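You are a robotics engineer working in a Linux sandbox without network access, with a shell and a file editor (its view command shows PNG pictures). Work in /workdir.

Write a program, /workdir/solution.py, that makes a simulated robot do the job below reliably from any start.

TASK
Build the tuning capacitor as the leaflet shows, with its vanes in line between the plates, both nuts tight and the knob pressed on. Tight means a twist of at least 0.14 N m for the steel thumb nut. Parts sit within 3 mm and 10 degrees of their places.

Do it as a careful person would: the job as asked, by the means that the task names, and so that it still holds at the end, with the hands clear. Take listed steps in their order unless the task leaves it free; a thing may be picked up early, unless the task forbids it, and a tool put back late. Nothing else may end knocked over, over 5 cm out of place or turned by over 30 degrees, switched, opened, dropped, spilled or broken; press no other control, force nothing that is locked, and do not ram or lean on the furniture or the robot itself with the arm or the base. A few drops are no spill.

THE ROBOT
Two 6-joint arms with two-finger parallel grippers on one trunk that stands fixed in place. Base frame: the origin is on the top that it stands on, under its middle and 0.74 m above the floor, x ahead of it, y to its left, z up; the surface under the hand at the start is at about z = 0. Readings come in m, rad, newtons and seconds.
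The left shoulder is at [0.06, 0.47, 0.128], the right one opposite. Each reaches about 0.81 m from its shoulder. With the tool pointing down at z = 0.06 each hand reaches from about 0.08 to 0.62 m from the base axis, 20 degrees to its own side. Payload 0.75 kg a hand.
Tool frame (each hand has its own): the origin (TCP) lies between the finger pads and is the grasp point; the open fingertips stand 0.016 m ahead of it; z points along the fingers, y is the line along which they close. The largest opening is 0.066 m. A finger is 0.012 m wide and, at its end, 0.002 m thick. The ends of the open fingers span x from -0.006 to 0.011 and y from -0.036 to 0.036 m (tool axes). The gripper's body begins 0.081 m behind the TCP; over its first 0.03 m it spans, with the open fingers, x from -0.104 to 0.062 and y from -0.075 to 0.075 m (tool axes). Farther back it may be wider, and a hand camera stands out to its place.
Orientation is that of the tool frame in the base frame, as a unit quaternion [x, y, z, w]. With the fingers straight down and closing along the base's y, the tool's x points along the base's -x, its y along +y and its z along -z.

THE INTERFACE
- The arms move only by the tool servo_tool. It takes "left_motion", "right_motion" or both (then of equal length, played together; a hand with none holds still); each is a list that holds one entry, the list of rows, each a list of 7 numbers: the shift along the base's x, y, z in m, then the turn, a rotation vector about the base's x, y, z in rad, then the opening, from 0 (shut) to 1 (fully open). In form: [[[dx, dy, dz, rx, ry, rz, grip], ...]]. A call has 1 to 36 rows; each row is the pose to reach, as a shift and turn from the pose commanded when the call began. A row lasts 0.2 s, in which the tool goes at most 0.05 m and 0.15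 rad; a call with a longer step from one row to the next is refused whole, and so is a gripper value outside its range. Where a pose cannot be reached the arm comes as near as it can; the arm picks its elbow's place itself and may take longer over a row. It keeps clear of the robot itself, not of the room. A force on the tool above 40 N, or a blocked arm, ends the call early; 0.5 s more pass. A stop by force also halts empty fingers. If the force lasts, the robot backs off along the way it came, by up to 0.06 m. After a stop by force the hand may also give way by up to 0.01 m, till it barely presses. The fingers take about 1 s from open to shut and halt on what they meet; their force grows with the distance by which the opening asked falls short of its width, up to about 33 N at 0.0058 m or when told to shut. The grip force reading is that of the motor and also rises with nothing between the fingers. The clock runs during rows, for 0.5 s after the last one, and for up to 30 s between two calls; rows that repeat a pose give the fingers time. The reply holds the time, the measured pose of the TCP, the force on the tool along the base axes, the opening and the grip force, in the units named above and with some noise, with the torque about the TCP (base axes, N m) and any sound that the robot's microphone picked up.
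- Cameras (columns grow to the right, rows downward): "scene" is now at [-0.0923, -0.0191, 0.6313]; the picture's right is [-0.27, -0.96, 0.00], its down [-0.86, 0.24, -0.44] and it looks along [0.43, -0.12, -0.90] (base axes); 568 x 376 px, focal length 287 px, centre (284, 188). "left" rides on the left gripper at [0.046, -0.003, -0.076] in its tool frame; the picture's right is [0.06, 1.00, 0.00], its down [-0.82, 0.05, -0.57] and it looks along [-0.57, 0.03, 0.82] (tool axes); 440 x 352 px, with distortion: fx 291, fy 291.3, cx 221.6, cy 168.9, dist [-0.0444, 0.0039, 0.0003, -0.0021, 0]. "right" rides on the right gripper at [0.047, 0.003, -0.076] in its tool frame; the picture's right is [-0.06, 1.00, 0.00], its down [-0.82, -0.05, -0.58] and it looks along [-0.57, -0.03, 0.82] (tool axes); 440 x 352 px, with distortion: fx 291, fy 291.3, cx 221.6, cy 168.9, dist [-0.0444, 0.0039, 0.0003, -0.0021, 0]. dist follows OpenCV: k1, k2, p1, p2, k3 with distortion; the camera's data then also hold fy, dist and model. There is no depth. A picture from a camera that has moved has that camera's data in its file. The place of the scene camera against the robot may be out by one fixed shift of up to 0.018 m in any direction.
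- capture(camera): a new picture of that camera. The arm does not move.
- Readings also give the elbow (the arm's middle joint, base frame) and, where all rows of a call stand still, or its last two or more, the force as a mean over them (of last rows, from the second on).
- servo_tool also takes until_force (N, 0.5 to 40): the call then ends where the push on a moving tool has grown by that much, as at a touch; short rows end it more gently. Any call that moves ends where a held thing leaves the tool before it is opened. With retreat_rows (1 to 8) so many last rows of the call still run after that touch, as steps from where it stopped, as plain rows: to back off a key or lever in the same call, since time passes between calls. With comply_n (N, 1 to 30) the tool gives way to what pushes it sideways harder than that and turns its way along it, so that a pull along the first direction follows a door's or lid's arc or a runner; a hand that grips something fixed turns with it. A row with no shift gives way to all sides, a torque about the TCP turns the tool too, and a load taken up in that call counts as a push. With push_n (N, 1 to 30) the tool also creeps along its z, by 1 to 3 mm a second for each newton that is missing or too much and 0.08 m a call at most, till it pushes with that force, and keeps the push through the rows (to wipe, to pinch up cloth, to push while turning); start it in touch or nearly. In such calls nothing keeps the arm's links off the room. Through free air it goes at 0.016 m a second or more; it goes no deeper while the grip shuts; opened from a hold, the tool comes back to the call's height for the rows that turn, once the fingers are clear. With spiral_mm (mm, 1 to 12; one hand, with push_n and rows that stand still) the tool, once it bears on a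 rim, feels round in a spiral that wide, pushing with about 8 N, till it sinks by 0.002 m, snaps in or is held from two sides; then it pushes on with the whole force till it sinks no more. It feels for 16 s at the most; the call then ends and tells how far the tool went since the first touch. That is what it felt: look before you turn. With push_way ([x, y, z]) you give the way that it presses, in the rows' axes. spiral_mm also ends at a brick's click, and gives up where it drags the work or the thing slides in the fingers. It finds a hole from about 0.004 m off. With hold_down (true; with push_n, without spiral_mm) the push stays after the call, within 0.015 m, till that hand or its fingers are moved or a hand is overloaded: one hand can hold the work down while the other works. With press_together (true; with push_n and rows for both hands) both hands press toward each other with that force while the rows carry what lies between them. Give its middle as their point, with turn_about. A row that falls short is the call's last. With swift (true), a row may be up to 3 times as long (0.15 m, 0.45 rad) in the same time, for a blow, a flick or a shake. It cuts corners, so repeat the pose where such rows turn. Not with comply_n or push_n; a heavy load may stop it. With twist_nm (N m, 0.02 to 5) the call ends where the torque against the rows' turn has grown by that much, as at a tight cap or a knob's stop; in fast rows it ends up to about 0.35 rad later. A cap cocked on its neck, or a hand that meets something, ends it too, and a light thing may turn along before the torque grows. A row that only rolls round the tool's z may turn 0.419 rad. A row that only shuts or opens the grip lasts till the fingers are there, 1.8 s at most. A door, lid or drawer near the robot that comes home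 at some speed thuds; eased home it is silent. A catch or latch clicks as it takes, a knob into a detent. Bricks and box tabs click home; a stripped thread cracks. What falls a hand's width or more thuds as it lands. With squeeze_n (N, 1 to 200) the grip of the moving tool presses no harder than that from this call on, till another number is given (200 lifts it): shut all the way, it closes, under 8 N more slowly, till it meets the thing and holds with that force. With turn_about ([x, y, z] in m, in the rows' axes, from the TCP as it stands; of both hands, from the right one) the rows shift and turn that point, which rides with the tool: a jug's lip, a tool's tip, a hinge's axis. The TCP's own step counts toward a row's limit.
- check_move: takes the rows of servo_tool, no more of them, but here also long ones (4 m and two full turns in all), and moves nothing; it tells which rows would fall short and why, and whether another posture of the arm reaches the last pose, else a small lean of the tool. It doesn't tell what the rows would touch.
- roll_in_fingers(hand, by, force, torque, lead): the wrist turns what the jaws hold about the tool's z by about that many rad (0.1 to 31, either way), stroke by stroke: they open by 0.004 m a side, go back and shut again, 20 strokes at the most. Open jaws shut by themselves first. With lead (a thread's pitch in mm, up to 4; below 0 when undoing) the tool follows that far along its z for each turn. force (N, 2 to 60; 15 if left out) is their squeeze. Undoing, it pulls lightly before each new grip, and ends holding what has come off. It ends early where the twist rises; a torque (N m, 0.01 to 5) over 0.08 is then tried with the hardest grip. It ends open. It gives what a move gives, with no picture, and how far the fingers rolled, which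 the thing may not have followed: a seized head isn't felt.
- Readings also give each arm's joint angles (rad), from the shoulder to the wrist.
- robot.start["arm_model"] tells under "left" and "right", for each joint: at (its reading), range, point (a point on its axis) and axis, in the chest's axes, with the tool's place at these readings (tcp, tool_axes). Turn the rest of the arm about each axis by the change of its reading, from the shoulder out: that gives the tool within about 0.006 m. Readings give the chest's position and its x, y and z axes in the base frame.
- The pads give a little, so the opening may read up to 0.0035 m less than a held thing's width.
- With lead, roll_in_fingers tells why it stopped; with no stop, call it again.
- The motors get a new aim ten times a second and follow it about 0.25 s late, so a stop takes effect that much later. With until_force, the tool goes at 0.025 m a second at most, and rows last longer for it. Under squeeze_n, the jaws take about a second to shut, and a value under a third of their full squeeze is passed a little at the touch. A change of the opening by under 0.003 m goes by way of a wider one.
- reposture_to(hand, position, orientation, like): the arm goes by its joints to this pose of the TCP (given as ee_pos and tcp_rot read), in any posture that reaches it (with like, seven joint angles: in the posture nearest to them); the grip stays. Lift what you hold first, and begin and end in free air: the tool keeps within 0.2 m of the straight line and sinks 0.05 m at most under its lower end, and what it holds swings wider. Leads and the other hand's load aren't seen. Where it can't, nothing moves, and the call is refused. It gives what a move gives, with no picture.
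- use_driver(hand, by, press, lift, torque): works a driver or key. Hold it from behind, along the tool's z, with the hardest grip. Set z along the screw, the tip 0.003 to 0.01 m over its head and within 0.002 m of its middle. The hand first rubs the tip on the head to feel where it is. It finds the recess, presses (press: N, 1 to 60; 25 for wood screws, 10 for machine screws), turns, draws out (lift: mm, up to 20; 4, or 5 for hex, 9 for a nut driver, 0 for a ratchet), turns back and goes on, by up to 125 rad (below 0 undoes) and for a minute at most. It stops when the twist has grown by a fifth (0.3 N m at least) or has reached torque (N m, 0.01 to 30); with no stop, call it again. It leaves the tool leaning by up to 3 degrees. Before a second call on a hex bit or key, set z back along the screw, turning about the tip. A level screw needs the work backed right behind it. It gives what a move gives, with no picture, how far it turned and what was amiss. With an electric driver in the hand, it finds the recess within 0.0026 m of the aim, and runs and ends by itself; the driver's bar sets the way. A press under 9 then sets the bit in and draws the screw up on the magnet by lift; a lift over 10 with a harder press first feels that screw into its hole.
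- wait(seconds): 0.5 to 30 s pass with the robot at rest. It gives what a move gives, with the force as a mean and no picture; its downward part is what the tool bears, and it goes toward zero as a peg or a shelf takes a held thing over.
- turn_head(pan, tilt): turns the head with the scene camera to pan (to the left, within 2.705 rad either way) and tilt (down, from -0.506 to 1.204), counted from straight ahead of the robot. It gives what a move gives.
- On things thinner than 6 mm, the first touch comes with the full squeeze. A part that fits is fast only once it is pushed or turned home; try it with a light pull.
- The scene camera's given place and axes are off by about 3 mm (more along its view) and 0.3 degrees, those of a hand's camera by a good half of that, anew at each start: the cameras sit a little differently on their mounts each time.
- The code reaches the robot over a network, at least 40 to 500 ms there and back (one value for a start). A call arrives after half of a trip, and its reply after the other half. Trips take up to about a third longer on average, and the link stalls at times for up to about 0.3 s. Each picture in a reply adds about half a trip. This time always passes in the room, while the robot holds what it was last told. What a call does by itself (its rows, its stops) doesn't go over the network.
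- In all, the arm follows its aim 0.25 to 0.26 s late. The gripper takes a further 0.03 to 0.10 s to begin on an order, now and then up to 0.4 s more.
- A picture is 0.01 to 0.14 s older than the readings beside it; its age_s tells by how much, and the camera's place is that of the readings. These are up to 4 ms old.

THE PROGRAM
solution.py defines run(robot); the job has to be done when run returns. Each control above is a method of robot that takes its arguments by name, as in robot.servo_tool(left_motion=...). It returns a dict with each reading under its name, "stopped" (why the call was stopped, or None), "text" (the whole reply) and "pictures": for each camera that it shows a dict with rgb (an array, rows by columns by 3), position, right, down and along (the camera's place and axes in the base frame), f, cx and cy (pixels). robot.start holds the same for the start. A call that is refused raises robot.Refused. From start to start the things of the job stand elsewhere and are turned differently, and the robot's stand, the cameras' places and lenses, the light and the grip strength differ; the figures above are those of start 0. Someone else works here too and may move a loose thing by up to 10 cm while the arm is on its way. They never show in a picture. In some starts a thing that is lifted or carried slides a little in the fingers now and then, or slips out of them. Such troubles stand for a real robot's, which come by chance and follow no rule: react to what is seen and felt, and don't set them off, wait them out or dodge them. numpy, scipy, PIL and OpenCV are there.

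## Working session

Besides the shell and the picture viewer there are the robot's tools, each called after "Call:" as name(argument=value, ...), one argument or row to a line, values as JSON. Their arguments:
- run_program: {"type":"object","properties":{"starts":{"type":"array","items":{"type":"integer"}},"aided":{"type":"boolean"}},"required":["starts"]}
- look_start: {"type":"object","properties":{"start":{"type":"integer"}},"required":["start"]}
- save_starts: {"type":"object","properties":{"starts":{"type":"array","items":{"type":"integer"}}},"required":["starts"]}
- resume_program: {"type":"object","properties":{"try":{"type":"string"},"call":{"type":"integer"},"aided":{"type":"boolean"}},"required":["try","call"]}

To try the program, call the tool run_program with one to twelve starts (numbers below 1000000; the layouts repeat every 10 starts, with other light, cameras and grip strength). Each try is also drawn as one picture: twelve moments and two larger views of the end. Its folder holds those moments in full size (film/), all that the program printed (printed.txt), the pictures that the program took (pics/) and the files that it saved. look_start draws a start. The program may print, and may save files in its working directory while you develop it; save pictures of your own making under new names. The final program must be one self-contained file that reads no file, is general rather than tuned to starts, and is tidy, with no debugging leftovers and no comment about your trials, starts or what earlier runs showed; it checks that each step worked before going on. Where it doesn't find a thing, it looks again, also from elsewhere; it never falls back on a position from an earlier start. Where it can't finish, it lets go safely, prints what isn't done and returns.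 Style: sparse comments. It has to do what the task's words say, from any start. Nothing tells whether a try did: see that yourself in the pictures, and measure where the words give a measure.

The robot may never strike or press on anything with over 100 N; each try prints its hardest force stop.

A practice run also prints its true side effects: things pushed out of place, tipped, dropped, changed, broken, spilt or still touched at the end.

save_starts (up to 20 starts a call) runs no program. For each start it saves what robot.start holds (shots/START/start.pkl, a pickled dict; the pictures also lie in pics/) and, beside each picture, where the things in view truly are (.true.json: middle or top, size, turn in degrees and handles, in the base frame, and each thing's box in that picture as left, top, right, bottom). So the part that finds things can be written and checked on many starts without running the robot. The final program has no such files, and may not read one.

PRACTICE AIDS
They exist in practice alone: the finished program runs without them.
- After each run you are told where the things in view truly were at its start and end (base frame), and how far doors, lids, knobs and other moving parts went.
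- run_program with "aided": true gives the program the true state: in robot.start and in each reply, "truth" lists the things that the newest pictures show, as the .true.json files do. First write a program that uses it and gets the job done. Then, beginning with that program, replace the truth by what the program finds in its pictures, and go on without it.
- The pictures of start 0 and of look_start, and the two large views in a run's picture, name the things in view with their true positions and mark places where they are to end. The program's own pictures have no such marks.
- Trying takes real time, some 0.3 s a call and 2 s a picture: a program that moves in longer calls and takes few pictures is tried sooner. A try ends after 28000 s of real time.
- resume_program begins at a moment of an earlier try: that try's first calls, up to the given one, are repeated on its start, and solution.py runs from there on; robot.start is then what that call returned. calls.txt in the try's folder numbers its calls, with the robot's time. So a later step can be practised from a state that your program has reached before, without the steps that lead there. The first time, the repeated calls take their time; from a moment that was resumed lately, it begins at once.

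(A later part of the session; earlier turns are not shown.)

Call:
run_program(
  starts=[0,10],
)

```text
start 0: the program ran to its end; ended at 300 s after 159 calls; force stops 0; side effects: none; picture: runs/005_start0/film.png
truly, at the start (base frame, m): square shaft middle [0.329, -0.192, 0.068], turned -90.0 degrees; fixed plate middle [0.099, 0.144, 0.02], turned -90.0 degrees; brass sleeve middle [0.373, -0.145, 0.016], turned 88.0 degrees; brass sleeve middle [0.197, -0.206, 0.016], turned 6.0 degrees; fixed plate middle [0.179, 0.144, 0.02], turned -90.0 degrees; brass sleeve middle [0.238, 0.047, 0.016], turned -110.0 degrees; brass sleeve middle [0.04, -0.229, 0.007], turned -177.0 degrees; fixed plate middle [0.259, 0.144, 0.02], turned -90.0 degrees; brass sleeve middle [0.291, 0.027, 0.016], turned 149.0 degrees; brass sleeve middle [0.131, -0.217, 0.016], turned -119.0 degrees; fixed plate middle [0.339, 0.144, 0.02], turned -90.0 degrees; brass sleeve middle [0.23, -0.394, 0.007], turned -46.0 degrees; brass sleeve middle [-0.002, -0.282, 0.007], turned -113.0 degrees; copper vane middle [0.109, -0.302, 0.017], turned -90.0 degrees; copper vane middle [0.197, -0.302, 0.017], turned -90.0 degrees; copper vane middle [0.285, -0.302, 0.017], turned -90.0 degrees
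truly, at the end (base frame, m): square shaft middle [0.329, -0.192, 0.068], turned -90.0 degrees; fixed plate middle [0.099, 0.144, 0.02], turned -90.0 degrees; brass sleeve middle [0.373, -0.145, 0.016], turned 88.0 degrees; brass sleeve middle [0.197, -0.206, 0.016], turned 6.0 degrees; fixed plate middle [0.179, 0.144, 0.02], turned -90.0 degrees; brass sleeve middle [0.238, 0.047, 0.016], turned -110.0 degrees; brass sleeve middle [0.04, -0.229, 0.007], turned -177.0 degrees; fixed plate middle [0.259, 0.144, 0.02], turned -90.0 degrees; brass sleeve middle [0.291, 0.027, 0.016], turned 149.0 degrees; brass sleeve middle [0.131, -0.217, 0.016], turned -119.0 degrees; fixed plate middle [0.339, 0.144, 0.02], turned -90.0 degrees; brass sleeve middle [0.23, -0.394, 0.007], turned -46.0 degrees; brass sleeve middle [-0.002, -0.282, 0.007], turned -113.0 degrees; copper vane middle [0.109, -0.302, 0.017], turned -90.0 degrees; copper vane middle [0.197, -0.302, 0.017], turned -90.0 degrees; copper vane middle [0.285, -0.302, 0.017], turned -90.0 degrees
.99 -5.38  0.38  7.79 58.58] [192.7  -61.67   7.69   0.46  -0.62  -4.59]
right cal 0.9 410 2.0 [ -6.08  -0.79   9.01  10.97 -11.61  -5.07   0.43   5.68  45.28] [192.23 -63.15   7.41   0.58  -0.37  -5.53]
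right cal 0.87 424 2.0 [ -5.97  -1.32   9.92  10.5   -9.57  -8.14  -0.99  13.83 -18.14] [192.33 -63.28   7.52   0.44  -0.47  -2.32]
left cal 0.87 441 10.9 [ -0.85  -7.89  11.63  30.73 -46.2   -4.71   6.35  -5.01   2.89] [196.46 -64.52   7.86   0.75  -0.5  -13.08]
left cal 0.91 418 3.8 [ -1.63 -12.77  12.64  31.33 -50.28  -7.01  -2.99  -4.02   6.2 ] [197.28 -65.15   8.14   0.98  -0.41 -14.92]
left cal 0.91 414 5.5 [ -4.95  -7.93   5.13  29.23 -46.02 -15.54  -3.26   6.22  96.45] [199.14 -66.08   8.65   1.51  -0.95 -19.85]
left cal 0.84 441 9.4 [ -4.63  -3.16   3.27  30.93 -46.04 -10.52   2.09   3.43  67.24] [198.38 -66.62   8.53   1.25  -0.27 -14.62]
left cal 0.89 410 5.0 [ -3.15  -3.71   3.72  31.   -45.61  -6.11   1.74   5.7   58.14] [197.71 -66.78   8.72   1.33  -0.22 -11.75]
re 0.87 0.0; re 0.83 0.8; re 0.92 2.9; re 0.9 1.1; re 0.87 1.8; re 0.87 0.3; re 0.91 2.1; re 0.9 0.4; re 0.85 9.0; re 0.88 3.9; [ -3.12  -2.62   2.36  31.18 -45.42  -5.8    1.28   6.19  43.66   0.43  -0.11  -0.37   1.15   2.23   0.1 ]
[-22.09 -15.    20.46  11.67 -12.54 -15.78 -17.17  18.3    6.95   0.45  -0.15  -1.13  -2.99   0.32  -0.06]
[197.72 -67.11   8.59   2.07  -0.03 -11.15]
L [-0.23 -0.02  0.54] [0.62 0.25 0.69] [0.38 0.23 0.84]
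L [ 0.29 -0.3  -2.19] [ 1.31  0.65 -3.35] [-0.86 -0.59 -0.19]
L [1.   0.26 1.47] [-0.07  0.1   1.54] [0.42 0.09 1.06]
L [-1.04  1.69 -4.96] [ 2.48 -1.77  3.67] [ 0.85 -0.75 -0.88]
L [-0.07  1.14  0.6 ] [-1.36  0.23  0.35] [ 0.1  -0.93  0.04]
L [-0.57 -1.29 -2.42] [ 0.65  1.18 -0.84] [ 1.28 -1.19  1.06]
L [-0.6   1.25 -0.37] [ 0.05 -0.25  3.12] [ 1.23 -0.98 -0.14]
L [2.1  0.85 0.18] [-0.51  0.17  0.34] [-1.6 -0.9 -1. ]
R [-0.83  0.59 -0.1 ] [ 0.73 -0.49  1.34] [ 0.52 -0.71  1.51]
R [-0.13  0.78 -0.33] [ 1.03 -0.52 -0.79] [0.42 0.3  2.53]
R [-0.06 -0.47 -2.97] [-0.75  0.86  0.2 ] [-0.38 -2.52  0.59]
R [-1.1  -0.15  2.03] [ 0.93 -0.95 -1.02] [ 0.34  0.34 -0.4 ]
R [-3.15  0.27 -0.35] [ 2.09  0.88 -0.04] [-0.69 -0.85 -0.  ]
R [1.95 0.35 0.76] [-0.32 -1.63 -0.21] [-0.59  0.81 -1.05]
R [ 0.31 -0.03  1.13] [-0.16  0.26  1.  ] [-0.03 -0.35 -1.41]
R [0.24 0.2  1.01] [-0.43  0.89  0.3 ] [1.38 0.13 0.46]
right hand would fall short: row 1 (row 1: the arm would meet the robot's body; short by 0.051 m and 0.0 rad; no clear posture reaches the last pose from here)

start 10: the program ran to its end; ended at 340 s after 159 calls; force stops 0; side effects: none; picture: runs/005_start10/film.png
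truly, at the start (base frame, m): square shaft middle [0.329, -0.192, 0.068], turned -90.0 degrees; fixed plate middle [0.1, 0.144, 0.02], turned -90.0 degrees; brass sleeve middle [0.373, -0.145, 0.016], turned 88.0 degrees; brass sleeve middle [0.197, -0.206, 0.016], turned 6.0 degrees; fixed plate middle [0.18, 0.144, 0.02], turned -90.0 degrees; brass sleeve middle [0.238, 0.047, 0.016], turned -110.0 degrees; brass sleeve middle [0.04, -0.229, 0.007], turned -177.0 degrees; fixed plate middle [0.259, 0.144, 0.02], turned -90.0 degrees; brass sleeve middle [0.291, 0.027, 0.016], turned 149.0 degrees; brass sleeve middle [0.131, -0.217, 0.016], turned -119.0 degrees; fixed plate middle [0.339, 0.144, 0.02], turned -90.0 degrees; brass sleeve middle [0.23, -0.394, 0.007], turned -46.0 degrees; brass sleeve middle [-0.002, -0.282, 0.007], turned -113.0 degrees; copper vane middle [0.109, -0.302, 0.017], turned -90.0 degrees; copper vane middle [0.197, -0.302, 0.017], turned -90.0 degrees; copper vane middle [0.285, -0.302, 0.017], turned -90.0 degrees
truly, at the end (base frame, m): square shaft middle [0.329, -0.192, 0.068], turned -90.0 degrees; fixed plate middle [0.1, 0.144, 0.02], turned -90.0 degrees; brass sleeve middle [0.373, -0.145, 0.016], turned 88.0 degrees; brass sleeve middle [0.197, -0.206, 0.016], turned 6.0 degrees; fixed plate middle [0.18, 0.144, 0.02], turned -90.0 degrees; brass sleeve middle [0.238, 0.047, 0.016], turned -110.0 degrees; brass sleeve middle [0.04, -0.229, 0.007], turned -177.0 degrees; fixed plate middle [0.259, 0.144, 0.02], turned -90.0 degrees; brass sleeve middle [0.291, 0.027, 0.016], turned 149.0 degrees; brass sleeve middle [0.131, -0.217, 0.016], turned -119.0 degrees; fixed plate middle [0.339, 0.144, 0.02], turned -90.0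 degrees; brass sleeve middle [0.23, -0.394, 0.007], turned -46.0 degrees; brass sleeve middle [-0.002, -0.282, 0.007], turned -113.0 degrees; copper vane middle [0.109, -0.302, 0.017], turned -90.0 degrees; copper vane middle [0.197, -0.302, 0.017], turned -90.0 degrees; copper vane middle [0.285, -0.302, 0.017], turned -90.0 degrees
  69.38] [192.41 -63.08   8.26   0.42  -0.23 -20.38]
right cal 0.95 415 4.2 [ -7.92   3.17   8.99   9.64 -13.06   7.59   6.5    5.1   30.22] [193.24 -63.47   7.95   0.54  -0.07 -19.48]
right cal 0.93 423 3.9 [ -7.39   0.98  10.78   9.25 -12.1    0.6    3.19  11.51   5.21] [193.08 -63.71   8.04   0.55  -0.01 -11.71]
left cal 0.91 439 10.7 [ -2.76  -8.34  11.26  33.27 -47.5  -15.85   7.11  -4.65   3.07] [196.19 -64.53   8.32   0.84  -0.07 -19.6 ]
left cal 0.88 418 5.2 [ -0.81 -12.    10.82  32.37 -48.45 -14.18  -0.79  -1.94  22.11] [196.8  -65.15   8.74   1.21   0.01 -20.66]
left cal 0.93 415 5.8 [ -4.07  -7.55   2.82  29.2  -44.15 -23.38  -2.84   8.72 112.16] [198.85 -66.09   9.19   1.64  -0.53 -26.29]
left cal 0.85 442 19.0 [ -3.62  -0.4   -0.5   31.31 -43.87 -16.86   5.41   2.59  42.1 ] [197.89 -66.91   9.17   1.3    0.31 -19.92]
left cal 0.91 410 9.0 [ -1.13  -2.44   0.22  31.22 -43.2   -9.49   2.66   4.51  33.3 ] [196.77 -67.05   9.42   1.45   0.39 -15.52]
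re 0.92 0.0; re 0.89 1.0; re 0.96 4.2; re 0.94 5.3; re 0.93 4.0; re 0.91 0.7; re 0.87 3.0; re 0.93 0.9; re 0.87 16.3; re 0.91 7.6; [ -0.22  -2.41  -1.99  31.55 -41.82  -8.75   0.49   4.17  14.71   0.21   0.05  -0.78   3.14   0.91   0.19]
[-18.62 -15.96  22.08  10.77 -14.4   -7.25 -16.49  14.19  40.49   0.6    0.11  -1.14  -1.33   0.46   0.02]
[196.21 -67.37   9.64   2.24   1.03 -15.4 ]
L [ 0.17 -0.76 -0.8 ] [-0.58 -0.08 -3.67] [ 0.79 -0.25  1.3 ]
L [ 0.28  0.16 -1.4 ] [-0.91 -0.76  1.79] [-0.44  1.44  0.49]
L [-0.23 -0.34  3.19] [ 0.15  0.87 -2.05] [-0.04  0.21  4.03]
L [ 0.51  0.55 -4.18] [ 0.08 -0.78  5.06] [ 0.26  0.62 -3.11]
L [ 0.54 -1.15  3.38] [-0.07  0.34 -3.16] [ 0.57  0.41 -1.68]
L [-0.81  1.66 -1.53] [-0.01  0.28  1.46] [ 0.38 -0.05  2.51]
L [ 0.45  0.02 -1.33] [-0.21 -0.29 -3.57] [-0.1  -0.83  1.49]
L [0.53 0.02 5.61] [-0.32  0.03  0.  ] [ 0.45  0.15 -0.89]
R [ 0.79  1.03 -1.12] [-0.42  0.11  0.05] [ 0.53 -0.63  0.69]
R [-1.55 -0.43  0.38] [ 0.36 -0.35 -0.84] [0.6  0.67 2.17]
R [ 1.08 -1.01 -0.63] [-1.06  0.41 -1.04] [-0.7   0.19 -1.2 ]
R [ 0.76 -0.26  0.  ] [-0.42 -0.2  -0.05] [1.3  1.48 0.5 ]
R [-0.39  0.03 -0.82] [ 0.3  -0.31 -0.49] [ 0.59 -0.18  0.12]
R [-1.15 -0.11  1.01] [0.99 1.04 0.77] [-0.82  0.16 -0.86]
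R [ 0.61  0.36 -0.42] [-0.54 -0.06  0.27] [ 0.81  0.91 -0.46]
R [-0.85  0.74  0.35] [ 0.57 -0.2   0.75] [0.32 0.03 0.14]
right hand would fall short: row 1 (row 1: the arm would meet the robot's body; short by 0.053 m and 0.0 rad; no clear posture reaches the last pose from here)
```

```bash
cd /workdir; cat runs/005_start0/printed.txt
```

```text
True
True
right cal 0.88 408 0.3 [-4.42 -1.41  0.67 11.88 -3.43 -4.39  1.   -0.15  0.48] [191.8  -63.91   8.94  -0.03  -0.02  -3.95]
right cal 0.83 396 0.6 [ -5.22  -1.97   0.01  11.71  -4.31 -11.47  -3.14   0.29   1.23] [192.07 -62.96   8.9    0.01   0.07   1.82]
right cal 0.91 447 5.5 [-5.51  3.57  2.65 10.03 -8.99 -5.38  0.38  7.79 58.58] [192.7  -61.67   7.69   0.46  -0.62  -4.59]
right cal 0.9 410 2.0 [ -6.08  -0.79   9.01  10.97 -11.61  -5.07   0.43   5.68  45.28] [192.23 -63.15   7.41   0.58  -0.37  -5.53]
right cal 0.87 424 2.0 [ -5.97  -1.32   9.92  10.5   -9.57  -8.14  -0.99  13.83 -18.14] [192.33 -63.28   7.52   0.44  -0.47  -2.32]
left cal 0.87 441 10.9 [ -0.85  -7.89  11.63  30.73 -46.2   -4.71   6.35  -5.01   2.89] [196.46 -64.52   7.86   0.75  -0.5  -13.08]
left cal 0.91 418 3.8 [ -1.63 -12.77  12.64  31.33 -50.28  -7.01  -2.99  -4.02   6.2 ] [197.28 -65.15   8.14   0.98  -0.41 -14.92]
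left cal 0.91 414 5.5 [ -4.95  -7.93   5.13  29.23 -46.02 -15.54  -3.26   6.22  96.45] [199.14 -66.08   8.65   1.51  -0.95 -19.85]
left cal 0.84 441 9.4 [ -4.63  -3.16   3.27  30.93 -46.04 -10.52   2.09   3.43  67.24] [198.38 -66.62   8.53   1.25  -0.27 -14.62]
left cal 0.89 410 5.0 [ -3.15  -3.71   3.72  31.   -45.61  -6.11   1.74   5.7   58.14] [197.71 -66.78   8.72   1.33  -0.22 -11.75]
re 0.87 0.0; re 0.83 0.8; re 0.92 2.9; re 0.9 1.1; re 0.87 1.8; re 0.87 0.3; re 0.91 2.1; re 0.9 0.4; re 0.85 9.0; re 0.88 3.9; [ -3.12  -2.62   2.36  31.18 -45.42  -5.8    1.28   6.19  43.66   0.43  -0.11  -0.37   1.15   2.23   0.1 ]
[-22.09 -15.    20.46  11.67 -12.54 -15.78 -17.17  18.3    6.95   0.45  -0.15  -1.13  -2.99   0.32  -0.06]
[197.72 -67.11   8.59   2.07  -0.03 -11.15]
L [-0.23 -0.02  0.54] [0.62 0.25 0.69] [0.38 0.23 0.84]
L [ 0.29 -0.3  -2.19] [ 1.31  0.65 -3.35] [-0.86 -0.59 -0.19]
L [1.   0.26 1.47] [-0.07  0.1   1.54] [0.42 0.09 1.06]
L [-1.04  1.69 -4.96] [ 2.48 -1.77  3.67] [ 0.85 -0.75 -0.88]
L [-0.07  1.14  0.6 ] [-1.36  0.23  0.35] [ 0.1  -0.93  0.04]
L [-0.57 -1.29 -2.42] [ 0.65  1.18 -0.84] [ 1.28 -1.19  1.06]
L [-0.6   1.25 -0.37] [ 0.05 -0.25  3.12] [ 1.23 -0.98 -0.14]
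L [2.1  0.85 0.18] [-0.51  0.17  0.34] [-1.6 -0.9 -1. ]
R [-0.83  0.59 -0.1 ] [ 0.73 -0.49  1.34] [ 0.52 -0.71  1.51]
R [-0.13  0.78 -0.33] [ 1.03 -0.52 -0.79] [0.42 0.3  2.53]
R [-0.06 -0.47 -2.97] [-0.75  0.86  0.2 ] [-0.38 -2.52  0.59]
R [-1.1  -0.15  2.03] [ 0.93 -0.95 -1.02] [ 0.34  0.34 -0.4 ]
R [-3.15  0.27 -0.35] [ 2.09  0.88 -0.04] [-0.69 -0.85 -0.  ]
R [1.95 0.35 0.76] [-0.32 -1.63 -0.21] [-0.59  0.81 -1.05]
R [ 0.31 -0.03  1.13] [-0.16  0.26  1.  ] [-0.03 -0.35 -1.41]
R [0.24 0.2  1.01] [-0.43  0.89  0.3 ] [1.38 0.13 0.46]
right hand would fall short: row 1 (row 1: the arm would meet the robot's body; short by 0.051 m and 0.0 rad; no clear posture reaches the last pose from here)
```

```bash
cd /workdir && ls -la . src dev runs && wc -l src/*.py
```

```text
.:
total 68
drwxr-xr-x  8 agent agent  4096 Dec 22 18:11 .
drwxr-xr-x 22 root  root   4096 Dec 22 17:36 ..
drwxr-xr-x  2 agent agent  4096 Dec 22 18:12 dev
drwxr-xr-x  2 agent agent  4096 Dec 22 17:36 pics
drwxr-xr-x 10 agent agent  4096 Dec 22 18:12 runs
drwxr-xr-x 22 agent agent  4096 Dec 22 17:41 shots
-rw-r--r--  1 agent agent 31913 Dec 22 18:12 solution.py
drwxr-xr-x  2 agent agent  4096 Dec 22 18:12 src
drwxr-xr-x  3 agent agent  4096 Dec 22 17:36 start0

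dev:
total 848
drwxr-xr-x 2 agent agent   4096 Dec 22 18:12 .
drwxr-xr-x 8 agent agent   4096 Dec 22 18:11 ..
-rw-r--r-- 1 agent agent    893 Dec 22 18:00 an1.py
-rw-r--r-- 1 agent agent 635985 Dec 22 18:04 an2.pkl
-rw-r--r-- 1 agent agent   1351 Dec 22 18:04 an2.py
-rw-r--r-- 1 agent agent   1872 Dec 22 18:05 an3.py
-rw-r--r-- 1 agent agent   1630 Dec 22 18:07 an4.py
-rw-r--r-- 1 agent agent    801 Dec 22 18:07 an5.py
-rw-r--r-- 1 agent agent   1873 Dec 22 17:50 base0.py
-rw-r--r-- 1 agent agent    232 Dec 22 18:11 build.py
-rw-r--r-- 1 agent agent   3048 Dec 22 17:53 exp1.py
-rw-r--r-- 1 agent agent   3606 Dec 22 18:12 exp2.py
-rw-r--r-- 1 agent agent   1114 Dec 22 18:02 geo1.py
-rw-r--r-- 1 agent agent 110654 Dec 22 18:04 geo2.pkl
-rw-r--r-- 1 agent agent   2200 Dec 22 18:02 geo2.py
-rw-r--r-- 1 agent agent   3227 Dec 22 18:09 geo3.py
-rw-r--r-- 1 agent agent   1613 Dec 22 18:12 hooks.py
-rw-r--r-- 1 agent agent   1248 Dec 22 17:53 kin0.py
-rw-r--r-- 1 agent agent  26690 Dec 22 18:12 lib.py
-rw-r--r-- 1 agent agent    752 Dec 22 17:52 mont.py
-rw-r--r-- 1 agent agent    583 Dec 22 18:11 tools.py
-rw-r--r-- 1 agent agent   8684 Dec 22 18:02 vis0.py

runs:
total 40
drwxr-xr-x 10 agent agent 4096 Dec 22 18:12 .
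drwxr-xr-x  8 agent agent 4096 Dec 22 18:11 ..
drwxr-xr-x  3 agent agent 4096 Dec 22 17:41 002_start1
drwxr-xr-x  4 agent agent 4096 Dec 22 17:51 003_start0
drwxr-xr-x  4 agent agent 4096 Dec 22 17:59 004_start0
drwxr-xr-x  4 agent agent 4096 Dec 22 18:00 004_start1
drwxr-xr-x  4 agent agent 4096 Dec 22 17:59 004_start3
drwxr-xr-x  4 agent agent 4096 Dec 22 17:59 004_start6
drwxr-xr-x  4 agent agent 4096 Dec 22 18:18 005_start0
drwxr-xr-x  4 agent agent 4096 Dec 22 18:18 005_start10

src:
total 48
drwxr-xr-x 2 agent agent  4096 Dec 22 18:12 .
drwxr-xr-x 8 agent agent  4096 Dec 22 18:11 ..
-rw-r--r-- 1 agent agent  1656 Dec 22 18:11 10_math.py
-rw-r--r-- 1 agent agent 13245 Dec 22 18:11 20_vision.py
-rw-r--r-- 1 agent agent  8421 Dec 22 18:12 30_arm.py
-rw-r--r-- 1 agent agent   522 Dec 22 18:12 40_parts.py
-rw-r--r-- 1 agent agent  2846 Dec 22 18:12 50_world.py
   79 src/10_math.py
  285 src/20_vision.py
  189 src/30_arm.py
   12 src/40_parts.py
   68 src/50_world.py
  633 total
```

```bash
cd /workdir && cat src/10_math.py src/20_vision.py
```

```text
"""Builds the tuning capacitor: shaft, plates, vanes, sleeves, end plate, nuts and knob."""
import cv2
import numpy as np
from scipy.spatial.transform import Rotation

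MM = 1e-3
DEG = np.pi / 180


class Trouble(Exception):
    """A step could not be done."""


def unit(v):
    return v / np.maximum(np.linalg.norm(v, axis=-1, keepdims=True), 1e-12)


def wrap(angle, period=2 * np.pi):
    return (angle + period / 2) % period - period / 2


def turn(vector):
    return cv2.Rodrigues(np.array(vector, float))[0]


def pose(R=np.eye(3), t=(0, 0, 0)):
    T = np.eye(4)
    T[:3, :3], T[:3, 3] = R, t
    return T


def shift(x=0.0, y=0.0, z=0.0):
    return pose(t=(x, y, z))


def spin(yaw):
    return pose(turn([0, 0, yaw]))


def pitch(angle):
    return pose(turn([0, angle, 0]))


def inv(T):
    return pose(T[:3, :3].T, -T[:3, :3].T @ T[:3, 3])


def act(T, points):
    return np.asarray(points) @ T[:3, :3].T + T[:3, 3]


def exp6(x):
    return pose(turn(x[3:]), x[:3])


def log6(T):
    return np.r_[T[:3, 3], Rotation.from_matrix(T[:3, :3]).as_rotvec()]


def gap(A, B):
    """Shift and turn, in the base's axes, that lead from pose A to pose B."""
    return np.r_[B[:3, 3] - A[:3, 3], Rotation.from_matrix(B[:3, :3] @ A[:3, :3].T).as_rotvec()]


def yaw_of(T):
    return np.arctan2(T[1, 0], T[0, 0])


def tilt_of(T):
    return np.arccos(np.clip(T[2, 2], -1, 1))


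def spread(xy, z, tilt, yaw):
    """Covariance of a pose in its own axes, from deviations in mm and degrees."""
    xy, tilt = np.broadcast_to(xy, 2), np.broadcast_to(tilt, 2)
    return np.diag(np.r_[xy * MM, z * MM, tilt * DEG, yaw * DEG] ** 2)


DOWN = pitch(np.pi)


# ---------------------------------------------------------------- pictures and edge models

GREY = np.float32([0.33, 0.34, 0.33])


def contrast(D):
    grey = D @ GREY
    return np.sqrt(grey ** 2 + 3 * ((D - grey[..., None]) ** 2).sum(-1))


class View:
    """A picture with its lens, its camera's pose and a mask of what the robot does not hide."""

    def __init__(self, picture):
        self.rgb = np.ascontiguousarray(picture['rgb'])
        self.img = cv2.GaussianBlur(self.rgb.astype(np.float32), (0, 0), 0.6)
        self.h, self.w = self.rgb.shape[:2]
        self.f = np.array([picture['f'], picture.get('fy', picture['f'])])
        self.c = np.array([picture['cx'], picture['cy']]) - 0.5
        self.dist = np.array(picture.get('dist', np.zeros(5)), float)
        axes = np.c_[picture['right'], picture['down'], picture['along']]
        self.T = pose(Rotation.from_matrix(axes).as_matrix(), picture['position'])
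        self.free = np.ones((self.h, self.w), np.uint8)
        self.maps = None

    def px(self, P):
        z = np.maximum(P[..., 2], 1e-3)
        x, y = np.clip(P[..., 0] / z, -2, 2), np.clip(P[..., 1] / z, -2, 2)
        k1, k2, p1, p2, k3 = self.dist
        r = x * x + y * y
        bent = [x * k + 2 * p1 * x * y + p2 * (r + 2 * x * x), y * k + p1 * (r + 2 * y * y) + 2 * p2 * x * y]
        return np.stack(bent, -1) * self.f + self.c

    def rays(self, uv):
        K = np.array([[self.f[0], 0, self.c[0]], [0, self.f[1], self.c[1]], [0, 0, 1]])
        n = cv2.undistortPoints(np.array(uv, float).reshape(-1, 1, 2), K, self.dist)[:, 0]
        return np.c_[n, np.ones(len(n))]

    def project(self, points):
        return self.px(act(inv(self.T), points))

    def on_level(self, uv, z):
        d = self.rays(uv) @ self.T[:3, :3].T
        return self.T[:3, 3] + d * ((z - self.T[2, 3]) / np.minimum(d[:, 2:], -1e-3))

    def sample(self, uv):
        uv = uv.astype(np.float32)
        return cv2.remap(self.img, uv[..., 0], uv[..., 1], cv2.INTER_CUBIC, borderMode=cv2.BORDER_REPLICATE)

    def sees(self, uv):
        u, v = np.rint(uv[..., 0]).astype(int), np.rint(uv[..., 1]).astype(int)
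        inside = (u > 1) & (u < self.w - 2) & (v > 1) & (v < self.h - 2)
        return inside & (self.free[v.clip(0, self.h - 1), u.clip(0, self.w - 1)] > 0)

    def hide(self, points, margin):
        """Masks the hull of these points (camera axes)."""
        hull = cv2.convexHull(np.rint(self.px(points)).astype(np.int32))
        cv2.fillConvexPoly(self.free, hull, 0)
        cv2.polylines(self.free, [hull], True, 0, 2 * margin + 1)
        self.maps = None

    def edge_maps(self):
        if self.maps is None:
            gx, gy = (cv2.Sobel(self.img, cv2.CV_32F, *k, scale=0.125) for k in ((1, 0), (0, 1)))
            slope = [contrast(gx * np.float32(np.cos(a)) + gy * np.float32(np.sin(a)))
                     for a in np.arange(8) * np.pi / 8]
            self.maps = []
            for k in range(8):
                m = (slope[k] - slope[k - 4]).clip(0)
                m = np.where(self.free > 0, m / (m + 5), 0.2).astype(np.float32)
                self.maps.append(np.pad(cv2.GaussianBlur(m, (0, 0), 1.0), 80, constant_values=0.2))
        return self.maps


def ring(x, y, r, n):
    a = (np.arange(n) + 0.5) * 2 * np.pi / n
    return np.c_[x + r * np.cos(a), y + r * np.sin(a)]


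def box(a, b, x=0.0, y=0.0):
    return [(x - a, y - b), (x + a, y - b), (x + a, y + b), (x - a, y + b)]


class Solid:
    """An upright convex prism (outline, anticlockwise) or cylinder (x, y, r), sizes in mm.

    use names the edges to look for: far top rim, crease of the top, base, sides, holes.
    """

    def __init__(self, shape, z0, z1, holes=(), use='tcbsh', step=2.5):
        self.shape = np.array(shape, float) * MM
        self.z0, self.z1, self.use, self.step = z0 * MM, z1 * MM, use, step * MM
        self.round = self.shape.ndim == 1
        self.poly = ring(*self.shape, 16) if self.round else self.shape
        self.out = unit((np.roll(self.poly, -1, 0) - self.poly)[:, ::-1] * [1, -1])
        self.rim = self.trace(self.shape)
        self.holes = [self.trace(np.array(h, float) * MM) for h in holes]
        self.normals = np.vstack([np.c_[self.out, np.zeros(len(self.out))], [0, 0, 1], [0, 0, -1]])
        self.offsets = np.r_[(self.out * self.poly).sum(1), self.z1, -self.z0]

    def trace(self, shape):
        if shape.ndim == 1:
            p = ring(*shape, int(max(16, 2 * np.pi * shape[2] / self.step)))
            return p, unit(p - shape[:2])
        points, normals = [], []
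        for a, b in zip(shape, np.roll(shape, -1, 0)):
            n = int(max(1, np.linalg.norm(b - a) / self.step + 0.37))
            points.append(a + (b - a) * ((np.arange(n) + 0.5) / n)[:, None])
            normals.append(np.tile(unit((b - a)[::-1] * [1, -1]), (n, 1)))
        return np.vstack(points), np.vstack(normals)

    def edges(self, eye):
        """Rows of point, tangent and whether that edge shows from the eye."""
        def level(p, n, z, on):
            return np.c_[p, np.full(len(p), z), -n[:, 1], n[:, 0], np.zeros(len(p)), on & np.ones(len(p), bool)]
        p, n = self.rim
        near = ((eye[:2] - p) * n).sum(1) > 0
        top, base = eye[2] > self.z1, eye[2] < self.z0
        rows = [level(p, n, self.z1, np.where(near, ('c' if top else 't') in self.use, top and 't' in self.use)),
                level(p, n, self.z0, (near | base) & ('b' in self.use))]
        rows += [level(p, n, self.z1, top and 'h' in self.use) for p, n in self.holes]
        if self.round:
            d = eye[:2] - self.shape[:2]
            a = np.arctan2(d[1], d[0]) + np.array([-1, 1]) * np.arccos(min(1, self.shape[2] / np.linalg.norm(d)))
            sides, on = self.shape[:2] + self.shape[2] * np.c_[np.cos(a), np.sin(a)], np.ones(2, bool)
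        else:
            facing = ((eye[:2] - self.poly) * self.out).sum(1) > 0
            sides, on = self.poly, facing != np.roll(facing, 1)
        k = int((self.z1 - self.z0) / self.step + 0.37)
        for z in self.z0 + (self.z1 - self.z0) * (np.arange(k) + 0.5) / max(k, 1):
            rows.append(np.c_[sides, np.tile([z, 0, 0, 1], (len(sides), 1)), on & ('s' in self.use)])
        return np.vstack(rows)

    def hides(self, P, eye, grow):
        a, b = P @ self.normals.T - self.offsets - grow, (eye - P) @ self.normals.T
        t = -a / np.where(np.abs(b) < 1e-12, 1e-12, b)
        return np.where(b < 0, t, 0).max(1).clip(0.005) < np.where(b >= 0, t, 1).min(1)

    def corners(self):
        return np.vstack([np.c_[self.poly, np.full(len(self.poly), z)] for z in (self.z0, self.z1)])


class Model:
    """Solids, each with its pose in the model's frame; blockers only hide edges."""

    def __init__(self, solids, blockers=()):
        self.solids = [s if isinstance(s, tuple) else (s, np.eye(4)) for s in solids]
        self.blockers = list(blockers)

    def at(self, T):
        return [(s, T @ own) for s, own in self.solids]

    def behind(self, blockers):
        return Model(self.solids, self.blockers + blockers)

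    def edges(self, eye):
        rows, owner = [], []
        for i, (s, T) in enumerate(self.solids):
            e = s.edges(act(inv(T), eye))
            rows.append(np.c_[act(T, e[:, :3]), e[:, 3:6] @ T[:3, :3].T, e[:, 6]])
            owner += [i] * len(e)
        E, owner = np.vstack(rows), np.array(owner)
        for i, (s, T) in enumerate(self.solids + self.blockers):
            test = np.flatnonzero((E[:, 6] > 0) & (owner != i))
            back = inv(T)
            grow = 0.25 * MM if i < len(self.solids) else 1.2 * MM
            E[test[s.hides(act(back, E[test, :3]), act(back, eye), grow)], 6] = 0
        return E

    def corners(self):
        return np.vstack([act(T, s.corners()) for s, T in self.solids])


def shown_edges(model, T):
    E = model.edges(inv(T)[:3, 3])
    return E[E[:, 6] > 0]


def across(view, T, E):
    """Pixels of edge points and the unit normals there; T takes the model into the camera's axes."""
    P = act(T, E[:, :3])
    uv = view.px(P)
    along = unit(view.px(P + 1e-4 * E[:, 3:6] @ T[:3, :3].T) - uv)
    return uv, along[:, ::-1] * [1, -1], view.sees(uv) & (P[:, 2] > 0.02)


def find_edges(view, uv, normal, reach):
    steps = np.arange(-reach - 1.5, reach + 1.51, 0.5)
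    line = uv[:, None] + steps[None, :, None] * normal[:, None]
    colours = sum(view.sample(line + k * normal[:, None, ::-1] * [1, -1]) for k in (-1, 0, 1)) / 3
    M, steps = contrast(colours[:, 2:] - colours[:, :-2]), steps[1:-1]
    peak = np.zeros_like(M, bool)
    peak[:, 1:-1] = (M[:, 1:-1] >= M[:, :-2]) & (M[:, 1:-1] > M[:, 2:])
    merit = np.where(peak, np.sqrt(M) * np.exp(-0.5 * (steps / reach) ** 2), 0)
    i, k = merit.argmax(1).clip(1, len(steps) - 2), np.arange(len(uv))
    a, b, c = M[k, i - 1], M[k, i], M[k, i + 1]
    found = uv + (steps[i] + (0.25 * (a - c) / np.minimum(a - 2 * b + c, -1e-6)).clip(-1, 1))[:, None] * normal
    return found, ((merit[k, i] > 0) & (b > 2.0) & view.sees(found)) * np.minimum(1, b / 8)


class Fit:
    """Pose of a model in the camera's axes, its covariance, and how well the edges agree."""

    def __init__(self, T, cov, score=0.0, count=0, cost=0.0):
        self.T, self.cov, self.score, self.count, self.cost = T, cov, score, count, cost


def fit(view, model, prior, cov, start=None, reaches=(4, 3, 2, 1.5)):
    T = prior if start is None else start
    W = np.linalg.inv(cov)
    nudges = [exp6(d) for d in 1e-5 * np.eye(6)]
    for reach in reaches:
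        E = shown_edges(model, T)
        uv, normal, seen = across(view, T, E)
        if seen.sum() < 6:
            return Fit(prior, cov)
        P, normal = E[seen, :3], normal[seen]
        found, weight = find_edges(view, uv[seen], normal, reach)
        J = np.stack([((view.px(act(T @ d, P)) - uv[seen]) * normal).sum(1) / 1e-5 for d in nudges], 1)
        for _ in range(3):
            miss = ((found - view.px(act(T, P))) * normal).sum(1)
            u = weight / (1 + (miss / max(0.35, reach / 4)) ** 2) / (0.3 + len(P) / 400)
            H = (J.T * u) @ J + W
            T = T @ exp6(np.linalg.solve(H, J.T @ (u * miss) - W @ log6(inv(prior) @ T)))
    moved = log6(inv(prior) @ T)
    return Fit(T, np.linalg.inv(H), (weight * (np.abs(miss) < 0.8)).mean(), len(P), moved @ W @ moved)


def slide(view, model, T, reach):
    """The shift in the picture, within reach, that suits the model's edges best, and its merit."""
    E = shown_edges(model, T)
    uv, normal, seen = across(view, T, E)
    if seen.sum() < 6:
        return uv[:1].reshape(-1, 2).sum(0), np.zeros(2), 0.0
    bins = np.rint(np.arctan2(normal[:, 1], normal[:, 0]) * 8 / np.pi).astype(int) % 8
    maps, total = view.edge_maps(), np.zeros((2 * reach + 1,) * 2, np.float32)
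    for (x, y), k in zip(np.rint(uv[seen]).astype(int) + 80, bins[seen]):
        total += maps[k][y - reach:y + reach + 1, x - reach:x + reach + 1]
    y, x = np.unravel_index(total.argmax(), total.shape)
    return np.median(uv[seen], 0), np.array([x - reach, y - reach]), total.max() / (seen.sum() + 5)


def search(view, model, prior, cov, reach, trials=(np.eye(4),), keep=2):
    """Fits a model that may lie some pixels off the prior, or turned as in one of the trials."""
    starts = []
    for trial in trials:
        T = prior @ trial
        middle, step, merit = slide(view, model, T, reach)
        if merit > 0:
            P = act(T, shown_edges(model, T)[:, :3])
            anchor = act(inv(T), P[np.argmin(np.linalg.norm(view.px(P) - middle, axis=1))])
            here = view.px(act(T, anchor))
            J = np.stack([(view.px(act(T @ exp6(d), anchor)) - here) / 1e-5 for d in 1e-5 * np.eye(6)], 1)
            starts.append((merit, T @ exp6(cov @ J.T @ np.linalg.solve(J @ cov @ J.T + 0.1 * np.eye(2), step))))
    starts = [T for _, T in sorted(starts, key=lambda s: -s[0])[:keep]]
    fits = [fit(view, model, prior, cov, T, (5, 3, 2, 1.5, 1.5)) for T in starts + [prior]]
    return max(fits, key=lambda f: f.score * f.count / (f.count + 10) - 0.002 * f.cost)


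class Fingers:
    """Three edges of each finger, in the tool's axes."""
    LINES = [((8.2, 1.96, 16), (18.92, 25.29, -37.48), 25, 0.08, 0.9),
             ((4.97, -0.35, 16), (-4.99, 0.17, 16), 8, 0.2, 0.85),
             ((-1.6, -0.16, 16), (-23.8, 6.07, -45), 30, 0.05, 0.9)]
    HULLS = [[(7.6, 0, 16.5), (8.2, 2, 16.2), (-3, 0, 16.8), (19, 25.3, -37.5), (20, 5, -41), (-26, 6.7, -51),
              (-26, 60, -51), (10, 60, -45)],
             [(22, 6, -43), (22, 60, -43), (0, 7, -66), (0, 60, -66)]]

    def __init__(self, width):
        self.half = np.array([0, width / 2, 0])

    def edges(self, eye):
        rows = []
        for side in ([1, 1, 1], [1, -1, 1]):
            for a, b, n, t0, t1 in self.LINES:
                a, b = np.array(a) * MM, np.array(b) * MM
                P = (a + (b - a) * np.linspace(t0, t1, n)[:, None] + self.half) * side
                rows.append(np.c_[P, np.tile(unit((b - a) * side), (n, 1)), np.ones(n)])
        return np.vstack(rows)

    def hulls(self):
        return [(np.array(h) * MM + self.half) * side for side in ([1, 1, 1], [1, -1, 1]) for h in self.HULLS]
```

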